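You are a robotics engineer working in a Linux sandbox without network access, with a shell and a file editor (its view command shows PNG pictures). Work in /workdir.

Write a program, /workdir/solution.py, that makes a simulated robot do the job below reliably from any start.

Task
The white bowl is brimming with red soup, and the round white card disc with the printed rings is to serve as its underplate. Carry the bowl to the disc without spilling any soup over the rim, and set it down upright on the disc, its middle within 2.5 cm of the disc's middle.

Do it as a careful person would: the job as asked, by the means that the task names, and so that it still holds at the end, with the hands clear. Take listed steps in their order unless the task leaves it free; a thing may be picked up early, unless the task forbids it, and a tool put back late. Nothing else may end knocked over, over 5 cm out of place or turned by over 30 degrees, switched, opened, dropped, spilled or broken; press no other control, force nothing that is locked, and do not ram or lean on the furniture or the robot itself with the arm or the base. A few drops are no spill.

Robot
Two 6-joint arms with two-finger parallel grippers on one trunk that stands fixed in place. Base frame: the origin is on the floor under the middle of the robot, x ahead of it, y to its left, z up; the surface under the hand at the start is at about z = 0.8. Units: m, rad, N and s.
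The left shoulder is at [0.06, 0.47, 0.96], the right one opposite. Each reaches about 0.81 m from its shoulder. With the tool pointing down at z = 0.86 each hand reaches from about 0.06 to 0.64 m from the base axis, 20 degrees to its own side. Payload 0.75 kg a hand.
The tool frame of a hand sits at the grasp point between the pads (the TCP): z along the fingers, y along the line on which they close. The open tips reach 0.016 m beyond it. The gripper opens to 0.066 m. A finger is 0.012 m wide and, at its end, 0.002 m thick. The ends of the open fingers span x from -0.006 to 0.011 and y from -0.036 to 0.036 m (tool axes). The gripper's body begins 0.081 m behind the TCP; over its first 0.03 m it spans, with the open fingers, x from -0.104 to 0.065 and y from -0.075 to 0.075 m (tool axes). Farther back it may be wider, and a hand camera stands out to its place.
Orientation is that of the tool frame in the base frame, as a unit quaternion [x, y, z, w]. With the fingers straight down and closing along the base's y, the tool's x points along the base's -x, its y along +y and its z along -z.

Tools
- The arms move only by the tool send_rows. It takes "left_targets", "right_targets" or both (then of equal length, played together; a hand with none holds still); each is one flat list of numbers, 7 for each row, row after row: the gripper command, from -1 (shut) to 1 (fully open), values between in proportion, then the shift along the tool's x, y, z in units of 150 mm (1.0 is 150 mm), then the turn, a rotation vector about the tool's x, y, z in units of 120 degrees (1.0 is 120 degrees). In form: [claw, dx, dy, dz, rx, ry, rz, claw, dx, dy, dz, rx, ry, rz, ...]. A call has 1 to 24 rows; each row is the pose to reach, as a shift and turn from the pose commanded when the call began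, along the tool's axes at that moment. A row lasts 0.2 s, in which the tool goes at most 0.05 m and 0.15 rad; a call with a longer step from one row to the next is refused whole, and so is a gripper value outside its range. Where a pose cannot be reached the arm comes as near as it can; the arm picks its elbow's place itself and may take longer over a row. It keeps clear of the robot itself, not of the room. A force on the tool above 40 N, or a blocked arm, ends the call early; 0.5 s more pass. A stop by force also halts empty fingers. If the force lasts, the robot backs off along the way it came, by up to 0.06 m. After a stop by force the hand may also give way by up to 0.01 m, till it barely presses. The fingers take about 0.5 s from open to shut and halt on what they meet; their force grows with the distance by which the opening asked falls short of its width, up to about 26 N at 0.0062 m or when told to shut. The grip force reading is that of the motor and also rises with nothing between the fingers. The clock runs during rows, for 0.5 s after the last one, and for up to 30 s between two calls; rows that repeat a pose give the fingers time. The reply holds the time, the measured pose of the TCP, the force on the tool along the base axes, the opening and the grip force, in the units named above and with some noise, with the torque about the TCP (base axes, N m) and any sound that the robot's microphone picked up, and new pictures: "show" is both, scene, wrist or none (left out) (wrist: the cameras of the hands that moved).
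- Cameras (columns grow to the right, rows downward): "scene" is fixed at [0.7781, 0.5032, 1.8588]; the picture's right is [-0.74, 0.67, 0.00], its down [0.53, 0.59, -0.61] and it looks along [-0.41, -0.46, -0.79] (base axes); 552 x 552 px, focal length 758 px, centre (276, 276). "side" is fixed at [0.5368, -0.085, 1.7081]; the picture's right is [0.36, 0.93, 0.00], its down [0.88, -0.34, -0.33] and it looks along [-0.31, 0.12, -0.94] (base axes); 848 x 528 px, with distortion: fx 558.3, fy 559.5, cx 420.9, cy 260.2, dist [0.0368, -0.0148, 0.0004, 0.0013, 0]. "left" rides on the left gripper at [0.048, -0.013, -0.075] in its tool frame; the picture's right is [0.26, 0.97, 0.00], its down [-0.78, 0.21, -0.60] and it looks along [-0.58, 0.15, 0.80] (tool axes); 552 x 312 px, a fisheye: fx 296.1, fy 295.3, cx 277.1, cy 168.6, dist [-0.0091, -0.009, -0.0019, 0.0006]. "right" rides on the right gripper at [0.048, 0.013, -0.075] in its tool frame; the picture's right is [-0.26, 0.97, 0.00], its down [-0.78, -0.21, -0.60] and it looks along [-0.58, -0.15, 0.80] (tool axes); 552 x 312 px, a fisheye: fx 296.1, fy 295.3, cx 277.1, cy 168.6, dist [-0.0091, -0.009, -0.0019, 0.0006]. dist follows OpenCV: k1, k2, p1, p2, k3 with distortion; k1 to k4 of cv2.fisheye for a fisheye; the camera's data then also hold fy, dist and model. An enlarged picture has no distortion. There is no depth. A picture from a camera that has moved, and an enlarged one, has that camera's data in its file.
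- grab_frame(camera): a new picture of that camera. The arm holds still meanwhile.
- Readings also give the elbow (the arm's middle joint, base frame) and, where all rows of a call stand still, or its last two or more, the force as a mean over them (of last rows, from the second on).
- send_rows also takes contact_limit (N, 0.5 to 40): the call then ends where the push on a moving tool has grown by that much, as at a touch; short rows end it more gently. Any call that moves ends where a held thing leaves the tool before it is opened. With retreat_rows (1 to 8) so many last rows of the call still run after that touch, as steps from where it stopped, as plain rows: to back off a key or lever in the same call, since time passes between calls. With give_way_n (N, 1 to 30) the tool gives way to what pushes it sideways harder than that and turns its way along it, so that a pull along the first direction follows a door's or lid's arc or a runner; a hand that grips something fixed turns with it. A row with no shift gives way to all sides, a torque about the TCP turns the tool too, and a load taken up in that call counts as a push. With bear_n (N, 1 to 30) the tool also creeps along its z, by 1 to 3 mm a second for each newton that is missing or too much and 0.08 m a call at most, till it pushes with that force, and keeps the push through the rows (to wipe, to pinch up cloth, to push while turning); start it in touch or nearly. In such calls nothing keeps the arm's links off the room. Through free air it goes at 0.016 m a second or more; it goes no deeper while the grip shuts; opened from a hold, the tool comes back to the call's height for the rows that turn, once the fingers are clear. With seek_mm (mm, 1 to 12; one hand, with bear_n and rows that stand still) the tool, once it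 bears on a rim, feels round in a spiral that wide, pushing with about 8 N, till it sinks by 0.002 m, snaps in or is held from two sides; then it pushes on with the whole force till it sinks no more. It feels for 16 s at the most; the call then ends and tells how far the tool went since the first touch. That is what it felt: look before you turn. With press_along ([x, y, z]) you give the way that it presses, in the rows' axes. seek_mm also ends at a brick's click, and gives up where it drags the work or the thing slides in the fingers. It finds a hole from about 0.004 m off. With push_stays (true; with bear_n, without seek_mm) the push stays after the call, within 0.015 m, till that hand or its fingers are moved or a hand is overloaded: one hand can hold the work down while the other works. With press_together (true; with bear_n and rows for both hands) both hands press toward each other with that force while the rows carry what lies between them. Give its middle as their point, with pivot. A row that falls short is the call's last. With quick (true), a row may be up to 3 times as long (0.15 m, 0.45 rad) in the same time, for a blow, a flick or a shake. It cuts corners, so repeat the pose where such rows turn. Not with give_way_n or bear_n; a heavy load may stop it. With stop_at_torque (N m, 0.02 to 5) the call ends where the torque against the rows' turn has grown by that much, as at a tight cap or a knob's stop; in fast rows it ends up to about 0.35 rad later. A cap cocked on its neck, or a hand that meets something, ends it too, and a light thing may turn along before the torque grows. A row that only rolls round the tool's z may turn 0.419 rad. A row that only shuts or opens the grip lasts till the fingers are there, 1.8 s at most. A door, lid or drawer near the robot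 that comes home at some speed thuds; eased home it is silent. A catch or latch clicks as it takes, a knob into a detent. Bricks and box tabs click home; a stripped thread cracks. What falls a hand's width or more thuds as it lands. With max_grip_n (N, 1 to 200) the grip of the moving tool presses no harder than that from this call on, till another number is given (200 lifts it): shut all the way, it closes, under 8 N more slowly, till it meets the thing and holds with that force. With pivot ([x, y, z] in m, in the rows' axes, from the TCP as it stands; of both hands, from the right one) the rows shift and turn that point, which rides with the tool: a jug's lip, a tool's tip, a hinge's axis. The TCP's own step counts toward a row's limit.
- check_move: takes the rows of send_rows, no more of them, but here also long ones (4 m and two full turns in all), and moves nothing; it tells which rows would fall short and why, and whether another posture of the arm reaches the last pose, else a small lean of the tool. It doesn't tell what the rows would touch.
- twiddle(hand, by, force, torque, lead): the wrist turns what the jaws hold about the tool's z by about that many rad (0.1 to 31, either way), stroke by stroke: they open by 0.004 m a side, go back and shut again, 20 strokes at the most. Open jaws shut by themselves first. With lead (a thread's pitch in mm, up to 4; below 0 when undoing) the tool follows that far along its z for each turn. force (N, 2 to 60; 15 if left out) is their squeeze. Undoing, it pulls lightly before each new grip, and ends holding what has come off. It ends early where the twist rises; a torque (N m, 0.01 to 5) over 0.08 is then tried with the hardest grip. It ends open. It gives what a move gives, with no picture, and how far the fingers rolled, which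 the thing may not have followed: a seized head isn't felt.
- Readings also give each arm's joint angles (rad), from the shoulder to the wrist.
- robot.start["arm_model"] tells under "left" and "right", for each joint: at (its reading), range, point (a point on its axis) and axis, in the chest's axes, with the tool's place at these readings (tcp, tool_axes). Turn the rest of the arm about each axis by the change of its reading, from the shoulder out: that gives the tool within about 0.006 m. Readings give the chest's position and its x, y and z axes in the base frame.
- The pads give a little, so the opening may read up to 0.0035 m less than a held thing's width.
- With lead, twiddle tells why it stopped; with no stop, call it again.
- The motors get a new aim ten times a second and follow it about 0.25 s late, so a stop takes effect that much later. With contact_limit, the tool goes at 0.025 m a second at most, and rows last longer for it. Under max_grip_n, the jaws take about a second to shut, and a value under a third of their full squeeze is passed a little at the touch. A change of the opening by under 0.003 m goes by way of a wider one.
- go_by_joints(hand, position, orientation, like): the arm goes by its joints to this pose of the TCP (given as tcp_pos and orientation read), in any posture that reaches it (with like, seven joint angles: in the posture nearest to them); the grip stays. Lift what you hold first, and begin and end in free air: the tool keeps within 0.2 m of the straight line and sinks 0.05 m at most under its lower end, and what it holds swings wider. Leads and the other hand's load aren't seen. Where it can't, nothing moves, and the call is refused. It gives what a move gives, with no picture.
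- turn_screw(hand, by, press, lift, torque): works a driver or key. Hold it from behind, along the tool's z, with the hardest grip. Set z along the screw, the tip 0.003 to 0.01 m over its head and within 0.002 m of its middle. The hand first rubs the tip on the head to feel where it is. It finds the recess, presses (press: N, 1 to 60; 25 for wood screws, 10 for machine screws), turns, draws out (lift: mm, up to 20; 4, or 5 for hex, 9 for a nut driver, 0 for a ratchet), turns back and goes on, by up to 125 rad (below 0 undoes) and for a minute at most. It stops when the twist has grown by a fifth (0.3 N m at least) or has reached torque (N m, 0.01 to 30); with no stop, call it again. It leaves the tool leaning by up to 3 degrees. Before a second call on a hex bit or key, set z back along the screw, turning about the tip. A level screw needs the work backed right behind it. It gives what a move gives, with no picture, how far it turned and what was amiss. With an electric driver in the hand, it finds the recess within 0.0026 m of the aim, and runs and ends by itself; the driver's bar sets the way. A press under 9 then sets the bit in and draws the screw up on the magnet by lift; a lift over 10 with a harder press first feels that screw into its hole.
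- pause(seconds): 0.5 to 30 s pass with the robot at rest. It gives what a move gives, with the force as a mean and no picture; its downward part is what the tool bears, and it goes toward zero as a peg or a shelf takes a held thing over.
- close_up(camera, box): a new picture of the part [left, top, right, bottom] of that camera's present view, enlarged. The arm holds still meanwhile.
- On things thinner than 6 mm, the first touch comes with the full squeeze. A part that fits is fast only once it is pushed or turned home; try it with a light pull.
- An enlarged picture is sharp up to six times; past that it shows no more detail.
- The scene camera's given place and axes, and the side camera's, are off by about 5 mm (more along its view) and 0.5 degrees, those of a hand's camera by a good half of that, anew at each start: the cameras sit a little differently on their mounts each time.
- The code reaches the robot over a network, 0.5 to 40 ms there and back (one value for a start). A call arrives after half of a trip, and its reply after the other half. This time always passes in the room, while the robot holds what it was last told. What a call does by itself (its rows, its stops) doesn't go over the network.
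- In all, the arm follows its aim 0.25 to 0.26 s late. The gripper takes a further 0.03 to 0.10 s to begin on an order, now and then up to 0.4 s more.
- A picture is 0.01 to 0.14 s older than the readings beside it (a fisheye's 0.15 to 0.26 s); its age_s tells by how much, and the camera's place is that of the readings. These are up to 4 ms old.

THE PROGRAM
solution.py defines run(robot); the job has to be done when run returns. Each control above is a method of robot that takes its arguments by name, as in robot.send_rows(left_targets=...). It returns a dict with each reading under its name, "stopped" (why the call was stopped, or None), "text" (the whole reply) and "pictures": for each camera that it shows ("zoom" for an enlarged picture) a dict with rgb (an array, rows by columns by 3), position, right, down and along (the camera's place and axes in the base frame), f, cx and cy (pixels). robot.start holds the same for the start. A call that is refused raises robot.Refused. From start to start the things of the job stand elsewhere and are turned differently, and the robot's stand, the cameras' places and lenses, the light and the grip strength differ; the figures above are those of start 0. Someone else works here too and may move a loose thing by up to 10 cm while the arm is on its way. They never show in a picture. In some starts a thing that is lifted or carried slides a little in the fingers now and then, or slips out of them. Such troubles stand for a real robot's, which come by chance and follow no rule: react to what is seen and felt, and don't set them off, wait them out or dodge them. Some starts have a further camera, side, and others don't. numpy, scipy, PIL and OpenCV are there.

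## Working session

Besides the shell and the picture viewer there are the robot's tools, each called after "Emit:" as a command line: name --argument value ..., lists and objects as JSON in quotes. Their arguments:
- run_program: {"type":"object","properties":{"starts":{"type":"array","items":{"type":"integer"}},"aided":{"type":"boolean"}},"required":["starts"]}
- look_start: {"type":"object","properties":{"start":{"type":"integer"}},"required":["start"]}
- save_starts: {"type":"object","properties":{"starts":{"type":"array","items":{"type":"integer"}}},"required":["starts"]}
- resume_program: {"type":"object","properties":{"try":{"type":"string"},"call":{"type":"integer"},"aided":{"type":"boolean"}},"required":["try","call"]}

Start 0 reads:
clock: 0.0
left_tcp_pos: [0.2637, 0.1218, 1.0871]
left_orientation: [0.001, 1.0, 0.005, -0.003]
left_contact_force: [-0.1, 0.9, 0.0]
left_ft_torque: [-0.04, -0.02, 0.0]
left_opening: 0.0662
left_finger_force: 0.1
left_joint angles: [1.042, 0.168, 0.0, 1.267, 0.0, 1.721, 1.04]
left_elbow: [0.1124, 0.3759, 1.2459]
right_tcp_pos: [0.3289, -0.1293, 1.0019]
right_orientation: [-0.001, 1.0, -0.004, -0.005]
right_contact_force: [0.4, -0.1, 0.0]
right_ft_torque: [-0.05, 0.06, 0.0]
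right_opening: 0.0662
right_finger_force: 0.1
right_joint angles: [0.902, 0.274, 0.0, 1.401, 0.003, 1.48, 0.899]
right_elbow: [0.1446, -0.362, 1.2314]
chest position: [0.0001, -0.0001, 0.96]
chest axes: [[1.0, -0.0002, 0.0], [0.0002, 1.0, 0.0], [0.0, 0.0, 1.0]]
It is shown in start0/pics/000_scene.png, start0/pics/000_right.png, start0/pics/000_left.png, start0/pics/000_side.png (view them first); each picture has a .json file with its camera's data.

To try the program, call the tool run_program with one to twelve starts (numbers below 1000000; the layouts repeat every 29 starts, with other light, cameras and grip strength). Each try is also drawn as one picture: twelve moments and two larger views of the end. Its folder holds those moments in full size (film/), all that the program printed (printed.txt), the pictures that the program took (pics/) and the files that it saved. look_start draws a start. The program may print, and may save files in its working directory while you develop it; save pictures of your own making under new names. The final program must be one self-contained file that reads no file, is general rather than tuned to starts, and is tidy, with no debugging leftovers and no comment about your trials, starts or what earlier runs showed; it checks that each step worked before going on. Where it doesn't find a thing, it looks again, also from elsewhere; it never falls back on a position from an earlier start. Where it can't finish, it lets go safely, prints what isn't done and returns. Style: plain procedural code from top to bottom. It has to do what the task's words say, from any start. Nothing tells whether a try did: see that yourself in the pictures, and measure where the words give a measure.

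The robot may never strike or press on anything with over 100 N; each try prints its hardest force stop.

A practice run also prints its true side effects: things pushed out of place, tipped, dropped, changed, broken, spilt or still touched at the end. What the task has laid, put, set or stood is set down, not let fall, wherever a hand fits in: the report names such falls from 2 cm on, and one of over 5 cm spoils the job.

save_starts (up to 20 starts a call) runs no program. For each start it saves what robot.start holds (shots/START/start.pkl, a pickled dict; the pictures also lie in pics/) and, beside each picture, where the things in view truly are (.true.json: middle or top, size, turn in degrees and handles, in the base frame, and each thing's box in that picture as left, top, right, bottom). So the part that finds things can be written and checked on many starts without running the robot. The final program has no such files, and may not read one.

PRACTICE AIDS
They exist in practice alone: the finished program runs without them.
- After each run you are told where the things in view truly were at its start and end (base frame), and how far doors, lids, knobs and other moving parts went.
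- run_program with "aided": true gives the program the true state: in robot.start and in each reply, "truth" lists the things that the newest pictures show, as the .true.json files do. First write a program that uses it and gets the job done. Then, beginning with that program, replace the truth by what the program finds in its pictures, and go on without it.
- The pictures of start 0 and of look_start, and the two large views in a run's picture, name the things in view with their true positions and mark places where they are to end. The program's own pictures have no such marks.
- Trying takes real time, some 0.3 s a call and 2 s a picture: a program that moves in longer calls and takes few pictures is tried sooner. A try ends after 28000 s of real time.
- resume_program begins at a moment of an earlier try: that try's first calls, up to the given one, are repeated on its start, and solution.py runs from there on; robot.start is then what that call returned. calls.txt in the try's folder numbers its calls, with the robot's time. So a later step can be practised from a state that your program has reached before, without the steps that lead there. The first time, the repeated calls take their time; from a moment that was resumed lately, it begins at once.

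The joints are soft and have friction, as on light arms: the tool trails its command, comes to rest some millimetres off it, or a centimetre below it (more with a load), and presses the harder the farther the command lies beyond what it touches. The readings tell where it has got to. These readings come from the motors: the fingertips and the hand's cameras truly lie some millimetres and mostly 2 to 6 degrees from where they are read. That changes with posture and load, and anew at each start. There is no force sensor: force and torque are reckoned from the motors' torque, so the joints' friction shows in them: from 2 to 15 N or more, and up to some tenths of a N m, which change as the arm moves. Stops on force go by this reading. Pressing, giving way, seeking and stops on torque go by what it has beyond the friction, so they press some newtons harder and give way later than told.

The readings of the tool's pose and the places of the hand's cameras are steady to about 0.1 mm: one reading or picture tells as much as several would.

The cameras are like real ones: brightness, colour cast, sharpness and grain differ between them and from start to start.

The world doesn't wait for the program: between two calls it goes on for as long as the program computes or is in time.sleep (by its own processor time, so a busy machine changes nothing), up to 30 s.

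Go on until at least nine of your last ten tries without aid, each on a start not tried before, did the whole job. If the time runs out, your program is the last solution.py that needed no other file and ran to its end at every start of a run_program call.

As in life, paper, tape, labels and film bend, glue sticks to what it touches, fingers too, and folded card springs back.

```bash
cd /workdir; ls -laR . | head -50; cat start0/pics/*.json; python3 -V; nproc; free -g
```

```text
.:
total 16
drwxr-xr-x  4 agent agent 4096 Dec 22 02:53 .
drwxr-xr-x 22 root  root  4096 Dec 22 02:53 ..
drwxr-xr-x  2 agent agent 4096 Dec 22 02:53 pics
drwxr-xr-x  3 agent agent 4096 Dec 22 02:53 start0

./pics:
total 8
drwxr-xr-x 2 agent agent 4096 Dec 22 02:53 .
drwxr-xr-x 4 agent agent 4096 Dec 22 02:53 ..

./start0:
total 12
drwxr-xr-x 3 agent agent 4096 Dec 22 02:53 .
drwxr-xr-x 4 agent agent 4096 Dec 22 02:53 ..
drwxr-xr-x 2 agent agent 4096 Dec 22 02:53 pics

./start0/pics:
total 1684
drwxr-xr-x 2 agent agent   4096 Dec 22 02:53 .
drwxr-xr-x 3 agent agent   4096 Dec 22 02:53 ..
-rw-r--r-- 1 agent agent    272 Jan  1  1970 000_left.json
-rw-r--r-- 1 agent agent 252870 Jan  1  1970 000_left.png
-rw-r--r-- 1 agent agent    278 Jan  1  1970 000_right.json
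-rw-r--r-- 1 agent agent 239408 Jan  1  1970 000_right.png
-rw-r--r-- 1 agent agent    198 Jan  1  1970 000_scene.json
-rw-r--r-- 1 agent agent 545937 Jan  1  1970 000_scene.png
-rw-r--r-- 1 agent agent    274 Jan  1  1970 000_side.json
-rw-r--r-- 1 agent agent 651358 Jan  1  1970 000_side.png
{"position": [0.2166, 0.1081, 1.1614], "right": [-0.2544, 0.967, 0.0112], "down": [0.7793, 0.198, 0.5945], "along": [0.5727, 0.1599, -0.804], "f": 296.1, "cx": 277.1, "cy": 168.6, "fy": 295.3, "dist": [-0.0091, -0.009, -0.0019, 0.0006], "model": "fisheye", "age_s": 0.198}{"position": [0.2814, -0.1158, 1.0765], "right": [0.2548, 0.9669, -0.0109], "down": [0.7814, -0.1992, 0.5914], "along": [0.5696, -0.1592, -0.8063], "f": 296.1, "cx": 277.1, "cy": 168.6, "fy": 295.3, "dist": [-0.0091, -0.009, -0.0019, 0.0006], "model": "fisheye", "age_s": 0.225}{"position": [0.7781, 0.5032, 1.8588], "right": [-0.7427, 0.6696, 0.0], "down": [0.5282, 0.5859, -0.6145], "along": [-0.4115, -0.4564, -0.7889], "f": 758.3, "cx": 276.0, "cy": 276.0, "age_s": 0.101}{"position": [0.5368, -0.085, 1.7081], "right": [0.3605, 0.9328, 0.0], "down": [0.8813, -0.3406, -0.3276], "along": [-0.3056, 0.1181, -0.9448], "f": 558.3, "cx": 420.9, "cy": 260.2, "fy": 559.5, "dist": [0.0368, -0.0148, 0.0004, 0.0013, 0], "model": "radial", "age_s": 0.05}Python 3.13.15
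2
               total        used        free      shared  buff/cache   available
Mem:               3           0           3           0           0           3
Swap:              0           0           0
```

View /workdir/start0/pics/000_scene.png

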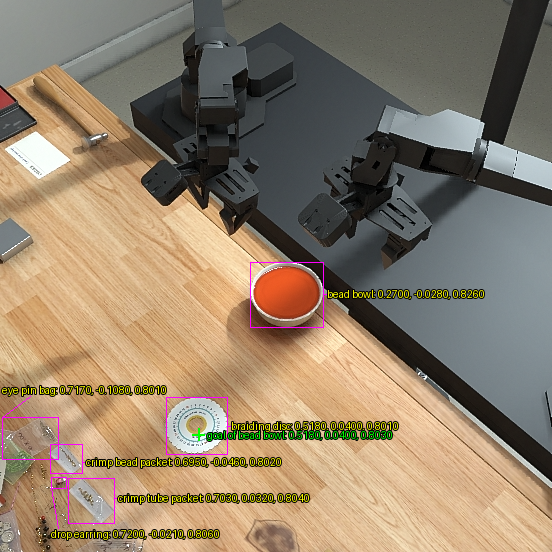

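View /workdir/start0/pics/000_side.png

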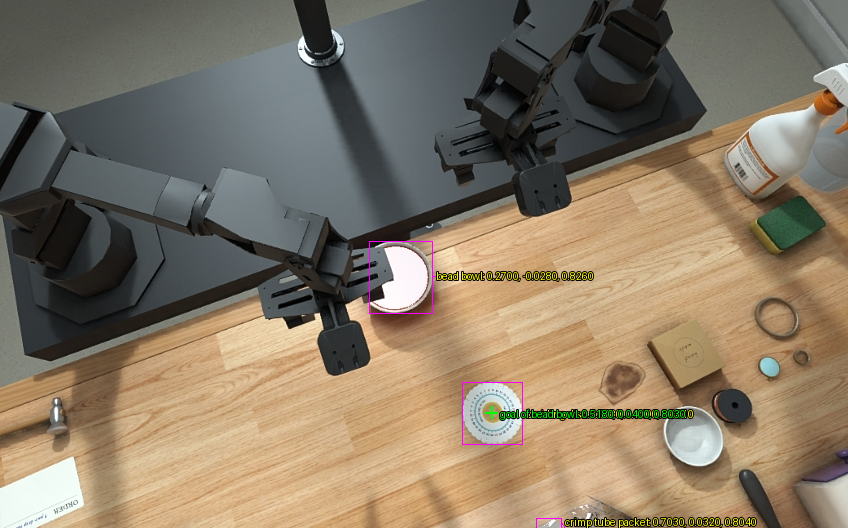

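View /workdir/start0/pics/000_left.png

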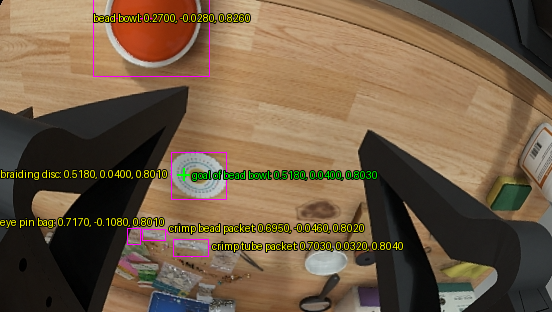

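View /workdir/start0/pics/000_right.png

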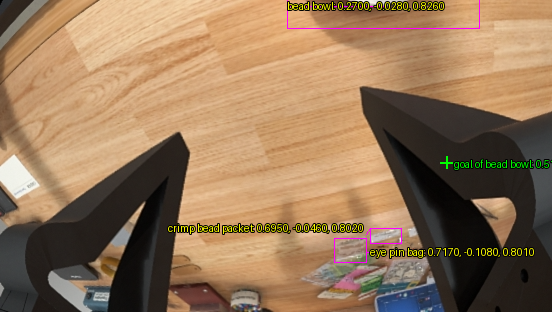

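Emit:
save_starts --starts '[0,1,2,3,4,5,6,7,8,9,10,11,12,13,14,15,16,17,18,19]'

```text
shots/0: start.pkl, pics/000_scene.true.json, pics/000_right.true.json, pics/000_left.true.json, pics/000_side.true.json
shots/1: start.pkl, pics/000_scene.true.json, pics/000_right.true.json, pics/000_left.true.json, pics/000_side.true.json
shots/2: start.pkl, pics/000_scene.true.json, pics/000_right.true.json, pics/000_left.true.json, pics/000_side.true.json
shots/3: start.pkl, pics/000_scene.true.json, pics/000_right.true.json, pics/000_left.true.json, pics/000_side.true.json
shots/4: start.pkl, pics/000_scene.true.json, pics/000_right.true.json, pics/000_left.true.json, pics/000_side.true.json
shots/5: start.pkl, pics/000_scene.true.json, pics/000_right.true.json, pics/000_left.true.json, pics/000_side.true.json
shots/6: start.pkl, pics/000_scene.true.json, pics/000_right.true.json, pics/000_left.true.json, pics/000_side.true.json
shots/7: start.pkl, pics/000_scene.true.json, pics/000_right.true.json, pics/000_left.true.json, pics/000_side.true.json
shots/8: start.pkl, pics/000_scene.true.json, pics/000_right.true.json, pics/000_left.true.json, pics/000_side.true.json
shots/9: start.pkl, pics/000_scene.true.json, pics/000_right.true.json, pics/000_left.true.json, pics/000_side.true.json
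shots/10: start.pkl, pics/000_scene.true.json, pics/000_right.true.json, pics/000_left.true.json, pics/000_side.true.json
shots/11: start.pkl, pics/000_scene.true.json, pics/000_right.true.json, pics/000_left.true.json, pics/000_side.true.json
shots/12: start.pkl, pics/000_scene.true.json, pics/000_right.true.json, pics/000_left.true.json, pics/000_side.true.json
shots/13: start.pkl, pics/000_scene.true.json, pics/000_right.true.json, pics/000_left.true.json, pics/000_side.true.json
shots/14: start.pkl, pics/000_scene.true.json, pics/000_right.true.json, pics/000_left.true.json, pics/000_side.true.json
shots/15: start.pkl, pics/000_scene.true.json, pics/000_right.true.json, pics/000_left.true.json, pics/000_side.true.json
shots/16: start.pkl, pics/000_scene.true.json, pics/000_right.true.json, pics/000_left.true.json, pics/000_side.true.json
shots/17: start.pkl, pics/000_scene.true.json, pics/000_right.true.json, pics/000_left.true.json, pics/000_side.true.json
shots/18: start.pkl, pics/000_scene.true.json, pics/000_right.true.json, pics/000_left.true.json, pics/000_side.true.json
shots/19: start.pkl, pics/000_scene.true.json, pics/000_right.true.json, pics/000_left.true.json, pics/000_side.true.json
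```

```bash
cd /workdir; ls; ls -R shots/0; cat shots/0/pics/*scene.true.json; python3 -c "
import pickle
d=pickle.load(open('shots/0/start.pkl','rb'))
for k,v in d.items():
    if k=='pictures':
        for c,p in v.items(): print(c,{a:(b if a!='rgb' else b.shape) for a,b in p.items()})
    else: print(k,':',v)
"
```

```text
pics
shots
start0
shots/0:
pics
start.pkl

shots/0/pics:
000_left.json
000_left.png
000_left.true.json
000_right.json
000_right.png
000_right.true.json
000_scene.json
000_scene.png
000_scene.true.json
000_side.json
000_side.png
000_side.true.json
{"time_s": 0.0, "things": [{"name": "bead bowl", "centre": [0.27, -0.028, 0.826], "size": [0.12, 0.117, 0.051], "yaw": 170.0, "tilt": 0, "foot_top_z": [0.8, 0.851], "box": [250, 262, 323, 327]}, {"name": "braiding disc", "centre": [0.518, 0.04, 0.801], "size": [0.093, 0.093, 0.002], "yaw": 155.0, "tilt": 0, "foot_top_z": [0.8, 0.802], "box": [166, 397, 227, 454]}, {"name": "crimp bead packet", "centre": [0.695, -0.046, 0.802], "size": [0.052, 0.026, 0.004], "yaw": -90.0, "tilt": 0, "foot_top_z": [0.8, 0.804], "box": [50, 444, 82, 473]}, {"name": "eye pin bag", "centre": [0.717, -0.108, 0.801], "size": [0.058, 0.063, 0.002], "yaw": -90.0, "tilt": 0, "foot_top_z": [0.8, 0.802], "box": [2, 417, 58, 459]}, {"name": "crimp tube packet", "centre": [0.703, 0.032, 0.804], "size": [0.074, 0.037, 0.009], "yaw": -90.0, "tilt": 0, "foot_top_z": [0.8, 0.809], "box": [68, 478, 114, 523]}, {"name": "drop earring", "centre": [0.72, -0.021, 0.806], "size": [0.011, 0.015, 0.011], "yaw": -90.0, "tilt": 0, "foot_top_z": [0.8, 0.811], "box": [51, 477, 66, 488]}]}stopped : None
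text : clock: 0.0
left_tcp_pos: [0.2637, 0.1218, 1.0871]
left_orientation: [0.001, 1.0, 0.005, -0.003]
left_contact_force: [-0.1, 0.9, 0.0]
left_ft_torque: [-0.04, -0.02, 0.0]
left_opening: 0.0662
left_finger_force: 0.1
left_joint angles: [1.042, 0.168, 0.0, 1.267, 0.0, 1.721, 1.04]
left_elbow: [0.1124, 0.3759, 1.2459]
right_tcp_pos: [0.3289, -0.1293, 1.0019]
right_orientation: [-0.001, 1.0, -0.004, -0.005]
right_contact_force: [0.4, -0.1, 0.0]
right_ft_torque: [-0.05, 0.06, 0.0]
right_opening: 0.0662
right_finger_force: 0.1
right_joint angles: [0.902, 0.274, 0.0, 1.401, 0.003, 1.48, 0.899]
right_elbow: [0.1446, -0.362, 1.2314]
chest position: [0.0001, -0.0001, 0.96]
chest axes: [[1.0, -0.0002, 0.0], [0.0002, 1.0, 0.0], [0.0, 0.0, 1.0]]
clock : 0.0
left_tcp_pos : [0.2637, 0.1218, 1.0871]
left_orientation : [0.001, 1.0, 0.005, -0.003]
left_contact_force : [-0.1, 0.9, 0.0]
left_ft_torque : [-0.04, -0.02, 0.0]
left_opening : 0.0662
left_finger_force : 0.1
left_joint angles : [1.042, 0.168, 0.0, 1.267, 0.0, 1.721, 1.04]
left_elbow : [0.1124, 0.3759, 1.2459]
right_tcp_pos : [0.3289, -0.1293, 1.0019]
right_orientation : [-0.001, 1.0, -0.004, -0.005]
right_contact_force : [0.4, -0.1, 0.0]
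right_ft_torque : [-0.05, 0.06, 0.0]
right_opening : 0.0662
right_finger_force : 0.1
right_joint angles : [0.902, 0.274, 0.0, 1.401, 0.003, 1.48, 0.899]
right_elbow : [0.1446, -0.362, 1.2314]
chest position : [0.0001, -0.0001, 0.96]
chest axes : [[1.0, -0.0002, 0.0], [0.0002, 1.0, 0.0], [0.0, 0.0, 1.0]]
scene {'position': array([0.7781, 0.5032, 1.8588]), 'right': array([-0.7427,  0.6696,  0.    ]), 'down': array([ 0.5282,  0.5859, -0.6145]), 'along': array([-0.4115, -0.4564, -0.7889]), 'f': 758.3, 'cx': 276.0, 'cy': 276.0, 'age_s': 0.101, 'rgb': (552, 552, 3)}
right {'position': array([ 0.2814, -0.1158,  1.0765]), 'right': array([ 0.2548,  0.9669, -0.0109]), 'down': array([ 0.7814, -0.1992,  0.5914]), 'along': array([ 0.5696, -0.1592, -0.8063]), 'f': 296.1, 'cx': 277.1, 'cy': 168.6, 'fy': 295.3, 'dist': array([-0.0091, -0.009 , -0.0019,  0.0006]), 'model': 'fisheye', 'age_s': 0.225, 'rgb': (312, 552, 3)}
left {'position': array([0.2166, 0.1081, 1.1614]), 'right': array([-0.2544,  0.967 ,  0.0112]), 'down': array([0.7793, 0.198 , 0.5945]), 'along': array([ 0.5727,  0.1599, -0.804 ]), 'f': 296.1, 'cx': 277.1, 'cy': 168.6, 'fy': 295.3, 'dist': array([-0.0091, -0.009 , -0.0019,  0.0006]), 'model': 'fisheye', 'age_s': 0.198, 'rgb': (312, 552, 3)}
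side {'position': array([ 0.5368, -0.085 ,  1.7081]), 'right': array([0.3605, 0.9328, 0.    ]), 'down': array([ 0.8813, -0.3406, -0.3276]), 'along': array([-0.3056,  0.1181, -0.9448]), 'f': 558.3, 'cx': 420.9, 'cy': 260.2, 'fy': 559.5, 'dist': array([ 0.0368, -0.0148,  0.0004,  0.0013,  0.    ]), 'model': 'radial', 'age_s': 0.05, 'rgb': (528, 848, 3)}
arm_model : {'left': {'at': [1.04126, 0.16738, 0.0, 1.26641, 0.0007, 1.72055, 1.03969], 'range': [[-3.05433, 3.05433], [-1.81514, 1.22173], [0.0, 0.0], [0.03491, 3.10669], [-3.05433, 3.05433], [-1.8326, 2.19911], [-3.05433, 3.05433]], 'point': [[0.06, 0.47, -0.048], [0.06, 0.47, 0.0], [0.06, 0.47, 0.0], [0.1149, 0.3762, 0.2859], [0.215, 0.2052, 0.3132], [0.265, 0.1197, 0.3269], [0.2643, 0.1208, 0.2221]], 'axis': [[0.0, 0.0, -1.0], [0.8631, 0.5051, 0.0], [0.0, 0.0, 0.0], [0.8631, 0.5051, 0.0], [-0.5004, 0.855, -0.1366], [0.8631, 0.505, -0.0007], [0.0071, -0.0106, 0.9999]], 'slides': [False, False, False, False, False, False, False], 'tcp': [0.2637, 0.1218, 0.1271], 'tool_axes': [[-1.0, 0.0009, 0.0063], [0.001, 0.9999, 0.0106], [-0.0063, 0.0106, -0.9999]]}, 'right': {'at': [0.90164, 0.27332, 0.0, 1.40185, 0.00297, 1.47934, 0.8985], 'range': [[-3.05433, 3.05433], [-1.81514, 1.22173], [0.0, 0.0], [0.03491, 3.10669], [-3.05433, 3.05433], [-1.8326, 2.19911], [-3.05433, 3.05433]], 'point': [[0.06, -0.47, -0.0481], [0.06, -0.47, 0.0], [0.06, -0.47, 0.0], [0.1458, -0.3615, 0.2728], [0.2692, -0.2055, 0.2519], [0.3309, -0.1275, 0.2415], [0.3298, -0.1283, 0.1368]], 'axis': [[0.0, 0.0, 1.0], [-0.7844, 0.6203, 0.0], [0.0, 0.0, 0.0], [-0.7844, 0.6203, 0.0], [0.6169, 0.7801, -0.1043], [-0.7842, 0.6205, 0.003], [-0.0104, -0.0083, -0.9999]], 'slides': [False, False, False, False, False, False, False], 'tcp': [0.3289, -0.1291, 0.0418], 'tool_axes':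 [[-1.0, -0.002, 0.0096], [-0.0021, 1.0, -0.0083], [-0.0096, -0.0083, -0.9999]]}}
```

Emit:
save_starts --starts '[20,21,22,23,24,25,26,27,28,29,30,31,32,33,34,35,36,37,38,39]'

```text
shots/20: start.pkl, pics/000_scene.true.json, pics/000_right.true.json, pics/000_left.true.json, pics/000_side.true.json
shots/21: start.pkl, pics/000_scene.true.json, pics/000_right.true.json, pics/000_left.true.json, pics/000_side.true.json
shots/22: start.pkl, pics/000_scene.true.json, pics/000_right.true.json, pics/000_left.true.json, pics/000_side.true.json
shots/23: start.pkl, pics/000_scene.true.json, pics/000_right.true.json, pics/000_left.true.json, pics/000_side.true.json
shots/24: start.pkl, pics/000_scene.true.json, pics/000_right.true.json, pics/000_left.true.json, pics/000_side.true.json
shots/25: start.pkl, pics/000_scene.true.json, pics/000_right.true.json, pics/000_left.true.json, pics/000_side.true.json
shots/26: start.pkl, pics/000_scene.true.json, pics/000_right.true.json, pics/000_left.true.json, pics/000_side.true.json
shots/27: start.pkl, pics/000_scene.true.json, pics/000_right.true.json, pics/000_left.true.json, pics/000_side.true.json
shots/28: start.pkl, pics/000_scene.true.json, pics/000_right.true.json, pics/000_left.true.json, pics/000_side.true.json
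shots/29: start.pkl, pics/000_scene.true.json, pics/000_right.true.json, pics/000_left.true.json, pics/000_side.true.json
shots/30: start.pkl, pics/000_scene.true.json, pics/000_right.true.json, pics/000_left.true.json, pics/000_side.true.json
shots/31: start.pkl, pics/000_scene.true.json, pics/000_right.true.json, pics/000_left.true.json, pics/000_side.true.json
shots/32: start.pkl, pics/000_scene.true.json, pics/000_right.true.json, pics/000_left.true.json, pics/000_side.true.json
shots/33: start.pkl, pics/000_scene.true.json, pics/000_right.true.json, pics/000_left.true.json, pics/000_side.true.json
shots/34: start.pkl, pics/000_scene.true.json, pics/000_right.true.json, pics/000_left.true.json, pics/000_side.true.json
shots/35: start.pkl, pics/000_scene.true.json, pics/000_right.true.json, pics/000_left.true.json, pics/000_side.true.json
shots/36: start.pkl, pics/000_scene.true.json, pics/000_right.true.json, pics/000_left.true.json, pics/000_side.true.json
shots/37: start.pkl, pics/000_scene.true.json, pics/000_right.true.json, pics/000_left.true.json, pics/000_side.true.json
shots/38: start.pkl, pics/000_scene.true.json, pics/000_right.true.json, pics/000_left.true.json, pics/000_side.true.json
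shots/39: start.pkl, pics/000_scene.true.json, pics/000_right.true.json, pics/000_left.true.json, pics/000_side.true.json
```

```bash
cd /workdir; cat > summ.py <<'E'
import pickle,json,glob,sys,numpy as np
for s in range(40):
    try: d=pickle.load(open(f'shots/{s}/start.pkl','rb'))
    except Exception as e: continue
    th={}
    for f in glob.glob(f'shots/{s}/pics/*.true.json'):
        for t in json.load(open(f))['things']: th[t['name']]=t
    b=th.get('bead bowl');c=th.get('braiding disc')
    print(s,list(d['pictures']),'bowl',b and (b['centre'],b['size'],b['foot_top_z']),'disc',c and (c['centre'],c['size']), 'sh',d['arm_model']['left']['point'][1],d['chest position'])
    print('     ',[k for k in th if k not in('bead bowl','braiding disc')], d['left_tcp_pos'],d['right_tcp_pos'], d['pictures']['scene']['position'])
E
python3 summ.py
```

```text
0 ['scene', 'right', 'left', 'side'] bowl ([0.27, -0.028, 0.826], [0.12, 0.117, 0.051], [0.8, 0.851]) disc ([0.518, 0.04, 0.801], [0.093, 0.093, 0.002]) sh [0.06, 0.47, 0.0] [0.0001, -0.0001, 0.96]
      ['crimp bead packet', 'eye pin bag', 'crimp tube packet', 'drop earring'] [0.2637, 0.1218, 1.0871] [0.3289, -0.1293, 1.0019] [0.7781 0.5032 1.8588]
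1 ['scene', 'right', 'left', 'side'] bowl ([0.402, -0.252, 0.826], [0.12, 0.117, 0.051], [0.8, 0.851]) disc ([0.446, 0.139, 0.801], [0.093, 0.093, 0.002]) sh [0.06, 0.47, 0.0] [0.0002, -0.0001, 0.9602]
      ['gift box lid', 'gift box', 'dip dish', 'crimp tube packet', 'tweezers', 'tweezer leg', 'copper wire reel', 'head pin bag', 'crimp bead packet'] [0.3432, 0.0865, 1.0007] [0.3031, -0.1832, 1.1011] [ 0.7407 -0.4375  1.5108]
2 ['scene', 'right', 'left', 'side'] bowl ([0.386, 0.08, 0.826], [0.12, 0.117, 0.051], [0.8, 0.851]) disc ([0.507, 0.208, 0.801], [0.093, 0.093, 0.002]) sh [0.06, 0.47, 0.0] [0.0001, 0.0001, 0.9599]
      ['gift box lid', 'gift box', 'dip dish', 'copper wire reel', 'crimp bead packet', 'eye pin', 'crimp tube packet', 'eye pin bag', 'tweezers', 'drop earring', 'tweezer leg', 'spray bottle', 'toggle bar', 'eye pin bag zip'] [0.3714, 0.2767, 1.0293] [0.3538, -0.0158, 1.0] [-0.1894  0.4558  1.313 ]
3 ['scene', 'right', 'left', 'side'] bowl ([0.259, -0.057, 0.826], [0.12, 0.117, 0.051], [0.8, 0.851]) disc ([0.515, 0.055, 0.801], [0.093, 0.093, 0.002]) sh [0.06, 0.47, 0.0] [0.0, 0.0, 0.9599]
      ['gift box lid', 'gift box', 'dip dish', 'copper wire reel', 'tweezers', 'tweezer leg', 'head pin bag', 'crimp tube packet', 'resin pendant', 'crimp bead packet', 'silver bangle', 'eye pin bag'] [0.3753, 0.1853, 1.0024] [0.3369, -0.1078, 1.0346] [-0.0263  0.4589  1.5307]
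4 ['scene', 'right', 'left', 'side'] bowl ([0.466, -0.122, 0.826], [0.12, 0.117, 0.051], [0.8, 0.851]) disc ([0.531, 0.119, 0.801], [0.093, 0.093, 0.002]) sh [0.06, 0.47, 0.0] [-0.0, -0.0001, 0.9599]
      ['gift box lid', 'gift box', 'eye pin', 'dip dish', 'crimp bead packet', 'crimp tube packet', 'head pin', 'eye pin bag'] [0.3372, 0.1078, 1.0018] [0.3329, -0.1204, 1.002] [0.7858 0.3537 1.4481]
5 ['scene', 'right', 'left', 'side'] bowl ([0.457, -0.06, 0.826], [0.12, 0.117, 0.051], [0.8, 0.851]) disc ([0.499, 0.096, 0.801], [0.093, 0.093, 0.002]) sh [0.06, 0.47, 0.0] [0.0001, -0.0001, 0.9597]
      ['gift box lid', 'gift box', 'dip dish', 'crimp bead packet', 'head pin', 'eye pin bag', 'crimp tube packet', 'tweezers', 'drop earring', 'tweezer leg', 'head pin bag', 'copper wire reel', 'toggle bar'] [0.3299, 0.1297, 1.002] [0.3409, -0.0959, 1.0011] [0.7573 0.2407 1.5141]
6 ['scene', 'right', 'left', 'side'] bowl ([0.37, 0.014, 0.826], [0.12, 0.117, 0.051], [0.8, 0.851]) disc ([0.5, 0.17, 0.801], [0.093, 0.093, 0.002]) sh [0.06, 0.47, 0.0] [-0.0001, 0.0001, 0.96]
      ['gift box lid', 'gift box', 'spray bottle trigger', 'dip dish', 'copper wire reel', 'resin pendant', 'silver bangle', 'spray bottle', 'silver ring', 'sponge', 'tweezers', 'tweezer leg', 'head pin bag'] [0.4132, 0.2994, 1.0523] [0.2869, -0.0442, 1.0608] [0.7506 0.3913 1.5331]
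7 ['scene', 'right', 'left', 'side'] bowl ([0.407, -0.082, 0.826], [0.12, 0.117, 0.051], [0.8, 0.851]) disc ([0.453, 0.121, 0.801], [0.093, 0.093, 0.002]) sh [0.06, 0.47, 0.0] [-0.0002, -0.0, 0.9599]
      ['gift box lid', 'gift box'] [0.3157, 0.161, 1.0742] [0.2685, -0.1084, 1.08] [0.6732 0.4769 1.3913]
8 ['scene', 'right', 'left', 'side'] bowl ([0.449, -0.158, 0.826], [0.12, 0.117, 0.051], [0.8, 0.851]) disc ([0.504, 0.073, 0.801], [0.093, 0.093, 0.002]) sh [0.06, 0.47, 0.0] [0.0, 0.0, 0.96]
      ['steel bench block'] [0.2773, 0.0862, 1.0657] [0.3175, -0.1561, 1.0704] [0.6097 0.3162 1.5356]
9 ['scene', 'right', 'left', 'side'] bowl ([0.344, 0.009, 0.826], [0.12, 0.117, 0.051], [0.8, 0.851]) disc ([0.545, 0.172, 0.801], [0.093, 0.093, 0.002]) sh [0.06, 0.47, 0.0] [-0.0001, 0.0, 0.9599]
      ['gift box lid', 'gift box', 'spray bottle trigger', 'crimp bead packet', 'dip dish', 'copper wire reel', 'crimp tube packet', 'eye pin bag', 'drop earring', 'spray bottle', 'toggle bar', 'silver bangle', 'dark bracelet last link'] [0.3462, 0.2346, 1.0559] [0.3472, -0.0682, 1.0007] [0.7732 0.3272 1.5575]
10 ['scene', 'right', 'left', 'side'] bowl ([0.424, -0.229, 0.826], [0.12, 0.117, 0.051], [0.8, 0.851]) disc ([0.555, -0.004, 0.801], [0.093, 0.093, 0.002]) sh [0.06, 0.47, 0.0] [-0.0, -0.0, 0.9599]
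      ['steel bench block', 'leather tag', 'copper blank', 'gift box lid', 'gift box', 'eye pin bag', 'rubber stamp', 'crimp tube packet', 'crimp bead packet', 'eye pin bag zip', 'dip dish', 'lid', 'head pin bag'] [0.3524, 0.0362, 1.0002] [0.4406, -0.3138, 1.0314] [0.7733 0.2013 1.5119]
11 ['scene', 'right', 'left', 'side'] bowl ([0.369, -0.291, 0.826], [0.12, 0.117, 0.051], [0.8, 0.851]) disc ([0.465, 0.094, 0.801], [0.093, 0.093, 0.002]) sh [0.06, 0.47, 0.0] [0.0, 0.0001, 0.9602]
      ['steel bench block', 'copper blank', 'leather tag', 'gift box lid', 'rubber stamp', 'gift box', 'eye pin bag'] [0.286, 0.0502, 1.0442] [0.3571, -0.2943, 1.0346] [0.6391 0.4022 1.4582]
12 ['scene', 'right', 'left', 'side'] bowl ([0.38, 0.018, 0.826], [0.12, 0.117, 0.051], [0.8, 0.851]) disc ([0.59, 0.157, 0.801], [0.093, 0.093, 0.002]) sh [0.06, 0.47, 0.0] [0.0001, 0.0003, 0.9602]
      ['crimp bead packet', 'gift box lid', 'eye pin bag', 'crimp tube packet', 'drop earring', 'gift box', 'toggle bar', 'eye pin bag zip', 'spray bottle trigger', 'dark bracelet last link'] [0.3002, 0.1894, 1.1244] [0.3411, -0.0935, 1.0017] [0.797  0.4367 1.5008]
13 ['scene', 'right', 'left', 'side'] bowl ([0.326, -0.038, 0.826], [0.12, 0.117, 0.051], [0.8, 0.851]) disc ([0.48, 0.032, 0.801], [0.093, 0.093, 0.002]) sh [0.06, 0.47, 0.0] [-0.0001, -0.0001, 0.9598]
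      ['gift box lid', 'gift box', 'dip dish', 'copper wire reel', 'tweezers', 'tweezer leg', 'steel bench block', 'resin pendant', 'head pin bag', 'silver bangle', 'crimp bead packet', 'eye pin bag', 'crimp tube packet', 'leather tag'] [0.4017, 0.2145, 1.0019] [0.3764, -0.1819, 1.0024] [-0.0223 -0.2867  1.562 ]
14 ['scene', 'right', 'left', 'side'] bowl ([0.455, -0.067, 0.826], [0.12, 0.117, 0.051], [0.8, 0.851]) disc ([0.571, 0.071, 0.801], [0.093, 0.093, 0.002]) sh [0.06, 0.47, 0.0] [-0.0, -0.0001, 0.9599]
      ['gift box lid', 'gift box', 'dip dish'] [0.3237, 0.1443, 1.0021] [0.3369, -0.1081, 1.0449] [ 0.6613 -0.4029  1.5179]
15 ['scene', 'right', 'left', 'side'] bowl ([0.366, -0.117, 0.826], [0.12, 0.117, 0.051], [0.8, 0.851]) disc ([0.507, 0.1, 0.801], [0.093, 0.093, 0.002]) sh [0.06, 0.47, 0.0] [0.0001, 0.0, 0.9598]
      ['steel bench block', 'eye pin bag', 'crimp bead packet', 'copper blank', 'leather tag'] [0.2749, 0.0936, 1.075] [0.3642, -0.2054, 1.0475] [0.2959 0.8095 1.6686]
16 ['scene', 'right', 'left', 'side'] bowl ([0.487, -0.023, 0.826], [0.12, 0.117, 0.051], [0.799, 0.854]) disc ([0.542, 0.008, 0.801], [0.093, 0.093, 0.002]) sh [0.06, 0.47, 0.0] [-0.0001, -0.0001, 0.9602]
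      ['gift box lid', 'gift box'] [0.3352, 0.114, 1.0444] [0.2779, -0.083, 1.0764] [ 0.8163 -0.2395  1.4851]
17 ['scene', 'right', 'left', 'side'] bowl ([0.518, -0.089, 0.826], [0.12, 0.117, 0.051], [0.8, 0.851]) disc ([0.629, 0.045, 0.801], [0.093, 0.093, 0.002]) sh [0.06, 0.47, 0.0] [0.0001, -0.0002, 0.9602]
      [] [0.2782, 0.0843, 1.082] [0.3324, -0.1219, 1.0015] [0.6913 0.4982 1.3992]
18 ['scene', 'right', 'left', 'side'] bowl ([0.362, 0.019, 0.826], [0.12, 0.117, 0.051], [0.8, 0.851]) disc ([0.557, 0.131, 0.801], [0.093, 0.093, 0.002]) sh [0.06, 0.47, 0.0] [0.0001, -0.0001, 0.96]
      ['gift box lid', 'gift box', 'spray bottle trigger', 'dip dish', 'spray bottle', 'copper wire reel'] [0.3577, 0.2174, 1.0498] [0.3406, -0.0966, 1.0273] [0.8618 0.4846 1.3387]
19 ['scene', 'right', 'left', 'side'] bowl ([0.322, -0.203, 0.826], [0.12, 0.117, 0.051], [0.8, 0.851]) disc ([0.502, 0.033, 0.801], [0.093, 0.093, 0.002]) sh [0.06, 0.47, 0.0] [0.0001, 0.0001, 0.96]
      ['steel bench block', 'copper blank', 'leather tag', 'gift box lid', 'gift box', 'rubber stamp', 'eye pin bag', 'dip dish', 'lid', 'crimp tube packet', 'eye pin bag zip', 'crimp bead packet', 'green bag zip'] [0.3496, 0.0559, 1.037] [0.436, -0.3294, 1.047] [ 0.5448 -0.74    1.3459]
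20 ['scene', 'right', 'left', 'side'] bowl ([0.354, -0.295, 0.826], [0.12, 0.117, 0.051], [0.8, 0.851]) disc ([0.491, 0.047, 0.801], [0.093, 0.093, 0.002]) sh [0.06, 0.47, 0.0] [0.0001, -0.0001, 0.9599]
      ['steel bench block', 'gift box lid', 'gift box', 'crimp tube packet', 'crimp bead packet', 'copper blank', 'dip dish', 'head pin bag', 'leather tag', 'tweezers', 'rubber stamp', 'drop earring', 'tweezer leg', 'order card'] [0.3531, 0.0285, 1.0001] [0.3403, -0.3099, 1.0305] [0.6845 0.2015 1.5472]
21 ['scene', 'right', 'left', 'side'] bowl ([0.454, -0.054, 0.826], [0.12, 0.117, 0.051], [0.8, 0.851]) disc ([0.648, 0.108, 0.801], [0.093, 0.093, 0.002]) sh [0.06, 0.47, 0.0] [0.0001, 0.0, 0.96]
      ['gift box lid', 'gift box'] [0.3091, 0.1729, 1.0779] [0.3283, -0.1321, 1.0419] [0.8033 0.4737 1.4542]
22 ['scene', 'right', 'left', 'side'] bowl ([0.486, -0.106, 0.826], [0.12, 0.117, 0.051], [0.8, 0.851]) disc ([0.549, 0.052, 0.801], [0.093, 0.093, 0.002]) sh [0.06, 0.47, 0.0] [0.0, 0.0, 0.9601]
      ['gift box lid', 'gift box', 'dip dish', 'copper wire reel', 'tweezers', 'tweezer leg', 'crimp tube packet', 'head pin bag'] [0.3804, 0.1736, 1.0016] [0.3296, -0.129, 1.0353] [ 0.7765 -0.4835  1.3402]
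23 ['scene', 'right', 'left', 'side'] bowl ([0.519, -0.19, 0.826], [0.12, 0.117, 0.051], [0.8, 0.851]) disc ([0.552, 0.047, 0.801], [0.093, 0.093, 0.002]) sh [0.06, 0.47, 0.0] [0.0, -0.0001, 0.96]
      ['gift box lid', 'gift box', 'dip dish'] [0.338, 0.1061, 1.0014] [0.2605, -0.127, 1.0959] [0.5543 0.4038 1.5001]
24 ['scene', 'right', 'left', 'side'] bowl ([0.435, 0.026, 0.826], [0.12, 0.117, 0.051], [0.8, 0.851]) disc ([0.546, 0.17, 0.801], [0.093, 0.093, 0.002]) sh [0.06, 0.47, 0.0] [-0.0, -0.0, 0.9599]
      ['crimp bead packet', 'eye pin bag', 'gift box lid', 'crimp tube packet', 'drop earring', 'gift box', 'toggle bar'] [0.3084, 0.1748, 1.1134] [0.3513, -0.0471, 1.0328] [0.8868 0.475  1.8452]
25 ['scene', 'right', 'left', 'side'] bowl ([0.362, -0.146, 0.826], [0.12, 0.117, 0.051], [0.8, 0.851]) disc ([0.477, 0.107, 0.801], [0.093, 0.093, 0.002]) sh [0.06, 0.47, 0.0] [-0.0001, 0.0001, 0.9598]
      ['steel bench block', 'crimp bead packet', 'eye pin bag', 'eye pin bag zip', 'toggle bar', 'drop earring', 'leather tag', 'dark bracelet last link', 'crimp tube packet', 'cord hank', 'green zip bag', 'copper blank', 'green bag zip', 'gift box lid'] [0.2767, 0.0884, 1.0637] [0.3798, -0.1746, 1.0019] [ 0.6377 -0.4254  1.5029]
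26 ['scene', 'right', 'left', 'side'] bowl ([0.297, -0.178, 0.826], [0.12, 0.117, 0.051], [0.8, 0.851]) disc ([0.446, 0.168, 0.801], [0.093, 0.093, 0.002]) sh [0.06, 0.47, 0.0] [0.0002, 0.0002, 0.96]
      ['gift box lid', 'gift box', 'dip dish', 'steel bench block', 'tweezers', 'crimp tube packet', 'tweezer leg', 'copper wire reel', 'head pin bag', 'crimp bead packet', 'drop earring'] [0.3716, 0.1926, 1.0275] [0.3266, -0.1366, 1.026] [ 0.7451 -0.323   1.4925]
27 ['scene', 'right', 'left', 'side'] bowl ([0.334, -0.144, 0.826], [0.12, 0.117, 0.051], [0.8, 0.851]) disc ([0.483, 0.045, 0.801], [0.093, 0.093, 0.002]) sh [0.06, 0.47, 0.0] [0.0001, 0.0001, 0.96]
      ['gift box lid', 'gift box', 'dip dish', 'copper wire reel', 'spray bottle trigger', 'spray bottle', 'silver bangle', 'resin pendant', 'tweezers', 'tweezer leg', 'crimp bead packet'] [0.3357, 0.1107, 1.0011] [0.3187, -0.1545, 1.0403] [ 0.7511 -0.2975  1.5167]
28 ['scene', 'right', 'left', 'side'] bowl ([0.45, -0.068, 0.826], [0.12, 0.117, 0.051], [0.8, 0.851]) disc ([0.502, 0.102, 0.801], [0.093, 0.093, 0.002]) sh [0.06, 0.47, 0.0] [-0.0, 0.0, 0.9601]
      ['gift box lid', 'gift box', 'spray bottle trigger', 'crimp bead packet'] [0.3153, 0.1616, 1.1075] [0.3231, -0.1449, 1.0293] [ 0.6911 -0.2821  1.5284]
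29 ['scene', 'right', 'left', 'side'] bowl ([0.27, -0.028, 0.826], [0.12, 0.117, 0.051], [0.8, 0.851]) disc ([0.518, 0.04, 0.801], [0.093, 0.093, 0.002]) sh [0.06, 0.47, 0.0] [-0.0003, -0.0, 0.96]
      ['gift box lid', 'gift box', 'crimp bead packet', 'eye pin bag', 'dip dish', 'crimp tube packet', 'drop earring'] [0.3317, 0.1247, 1.0341] [0.3316, -0.1212, 1.0011] [ 0.3514 -0.6095  1.4475]
30 ['scene', 'right', 'left', 'side'] bowl ([0.402, -0.252, 0.826], [0.12, 0.117, 0.051], [0.8, 0.851]) disc ([0.446, 0.139, 0.801], [0.093, 0.093, 0.002]) sh [0.06, 0.47, 0.0] [0.0001, -0.0002, 0.9599]
      ['gift box lid', 'gift box', 'crimp bead packet', 'eye pin bag', 'dip dish', 'drop earring', 'eye pin bag zip', 'toggle bar', 'crimp tube packet', 'steel bench block', 'dark bracelet last link', 'tweezers', 'cord hank', 'tweezer leg'] [0.3474, 0.0674, 1.0001] [0.377, -0.1806, 1.0024] [0.792  0.2733 1.4949]
31 ['scene', 'right', 'left', 'side'] bowl ([0.386, 0.08, 0.826], [0.12, 0.117, 0.051], [0.8, 0.851]) disc ([0.507, 0.208, 0.801], [0.093, 0.093, 0.002]) sh [0.06, 0.47, 0.0] [-0.0001, -0.0001, 0.9601]
      ['gift box lid', 'spray bottle trigger', 'gift box', 'crimp bead packet', 'spray bottle', 'crimp tube packet', 'eye pin bag', 'dip dish', 'copper wire reel', 'silver bangle', 'sponge', 'resin pendant', 'cord hank'] [0.3154, 0.3244, 1.0784] [0.354, -0.0108, 1.0003] [0.5275 0.7569 1.3516]
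32 ['scene', 'right', 'left', 'side'] bowl ([0.259, -0.057, 0.826], [0.12, 0.117, 0.051], [0.8, 0.851]) disc ([0.515, 0.055, 0.801], [0.093, 0.093, 0.002]) sh [0.06, 0.47, 0.0] [-0.0, 0.0, 0.96]
      ['gift box lid', 'gift box', 'dip dish'] [0.3262, 0.1391, 1.0309] [0.3208, -0.1504, 1.0417] [0.7812 0.1775 1.5383]
33 ['scene', 'right', 'left', 'side'] bowl ([0.466, -0.122, 0.826], [0.12, 0.117, 0.051], [0.8, 0.851]) disc ([0.531, 0.119, 0.801], [0.093, 0.093, 0.002]) sh [0.06, 0.47, 0.0] [-0.0001, 0.0001, 0.9599]
      ['gift box lid', 'gift box', 'dip dish', 'crimp tube packet', 'copper wire reel', 'tweezers', 'tweezer leg'] [0.324, 0.1424, 1.0022] [0.3223, -0.1462, 1.063] [ 0.6018 -0.4569  1.4943]
34 ['scene', 'right', 'left', 'side'] bowl ([0.457, -0.06, 0.826], [0.12, 0.117, 0.051], [0.8, 0.851]) disc ([0.499, 0.096, 0.801], [0.093, 0.093, 0.002]) sh [0.06, 0.47, 0.0] [-0.0, -0.0001, 0.9601]
      ['gift box lid', 'gift box', 'dip dish', 'crimp tube packet', 'tweezers', 'tweezer leg', 'head pin bag', 'copper wire reel', 'crimp bead packet'] [0.3302, 0.1283, 1.002] [0.3221, -0.1477, 1.0524] [0.6793 0.6137 1.7749]
35 ['scene', 'right', 'left', 'side'] bowl ([0.37, 0.014, 0.826], [0.12, 0.117, 0.051], [0.8, 0.851]) disc ([0.5, 0.17, 0.801], [0.093, 0.093, 0.002]) sh [0.06, 0.47, 0.0] [0.0, -0.0, 0.96]
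      ['gift box lid', 'gift box'] [0.307, 0.1768, 1.0704] [0.2838, -0.0608, 1.0635] [0.3608 0.6868 1.3831]
36 ['scene', 'right', 'left', 'side'] bowl ([0.407, -0.082, 0.826], [0.12, 0.117, 0.051], [0.8, 0.851]) disc ([0.453, 0.121, 0.801], [0.093, 0.093, 0.002]) sh [0.06, 0.47, 0.0] [-0.0001, 0.0002, 0.9599]
      ['gift box lid', 'gift box', 'steel bench block', 'crimp bead packet', 'eye pin bag', 'dip dish', 'toggle bar', 'drop earring', 'leather tag', 'dark bracelet last link', 'cord hank', 'crimp tube packet', 'copper blank', 'head pin'] [0.3304, 0.1278, 1.0012] [0.378, -0.1772, 1.0016] [0.8026 0.618  1.7003]
37 ['scene', 'right', 'left', 'side'] bowl ([0.449, -0.158, 0.826], [0.12, 0.117, 0.051], [0.8, 0.851]) disc ([0.504, 0.073, 0.801], [0.093, 0.093, 0.002]) sh [0.06, 0.47, 0.0] [-0.0002, -0.0001, 0.9599]
      ['ink pad', 'chasing hammer', 'order card', 'kitchen scale tare button', 'kitchen scale', 'rubber stamp'] [0.2743, 0.0955, 1.074] [0.3039, -0.7405, 1.0612] [ 0.8697 -0.9287  1.4464]
38 ['scene', 'right', 'left', 'side'] bowl ([0.344, 0.009, 0.826], [0.12, 0.117, 0.051], [0.8, 0.851]) disc ([0.545, 0.172, 0.801], [0.093, 0.093, 0.002]) sh [0.06, 0.47, 0.0] [0.0, 0.0001, 0.9599]
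      ['gift box lid', 'gift box', 'dip dish', 'spray bottle trigger', 'copper wire reel', 'crimp bead packet', 'spray bottle', 'crimp tube packet', 'eye pin bag', 'silver bangle', 'drop earring', 'resin pendant', 'toggle bar', 'tweezers'] [0.3453, 0.2354, 1.0229] [0.3477, -0.0635, 1.0003] [0.8516 0.1774 1.5385]
39 ['scene', 'right', 'left', 'side'] bowl ([0.424, -0.229, 0.826], [0.12, 0.117, 0.051], [0.8, 0.851]) disc ([0.555, -0.004, 0.801], [0.093, 0.093, 0.002]) sh [0.06, 0.47, 0.0] [-0.0001, 0.0, 0.9601]
      ['steel bench block', 'copper blank', 'rubber stamp', 'leather tag', 'gift box lid', 'gift box', 'order card', 'crimp tube packet', 'head pin', 'crimp bead packet', 'chasing hammer'] [0.3529, 0.0325, 0.9998] [0.4313, -0.3885, 1.0528] [0.6484 0.3032 1.4954]
```

```bash
cd /workdir; mkdir -p v; cat > mont.py <<'E'
import pickle,sys,numpy as np,cv2
def mont(ims,cols,w):
    ims=[cv2.resize(i,(w,int(w*ims[0].shape[0]/ims[0].shape[1])),interpolation=cv2.INTER_AREA) for i in ims]
    while len(ims)%cols: ims.append(np.zeros_like(ims[0]))
    return np.vstack([np.hstack(ims[i:i+cols]) for i in range(0,len(ims),cols)])
if __name__=='__main__':
    cam=sys.argv[1]; ss=range(int(sys.argv[2]),int(sys.argv[3]))
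    ims=[]
    for s in ss:
        d=pickle.load(open(f'shots/{s}/start.pkl','rb'))
        im=d['pictures'][cam]['rgb'][:,:,::-1].copy()
        cv2.putText(im,str(s),(5,30),0,1,(0,255,255),2); ims.append(im)
    cv2.imwrite(f'v/m_{cam}.png',mont(ims,int(sys.argv[4]),int(sys.argv[5])))
E
python3 mont.py scene 0 20 5 380; python3 mont.py side 0 20 4 480
```

```text
(no output)
```

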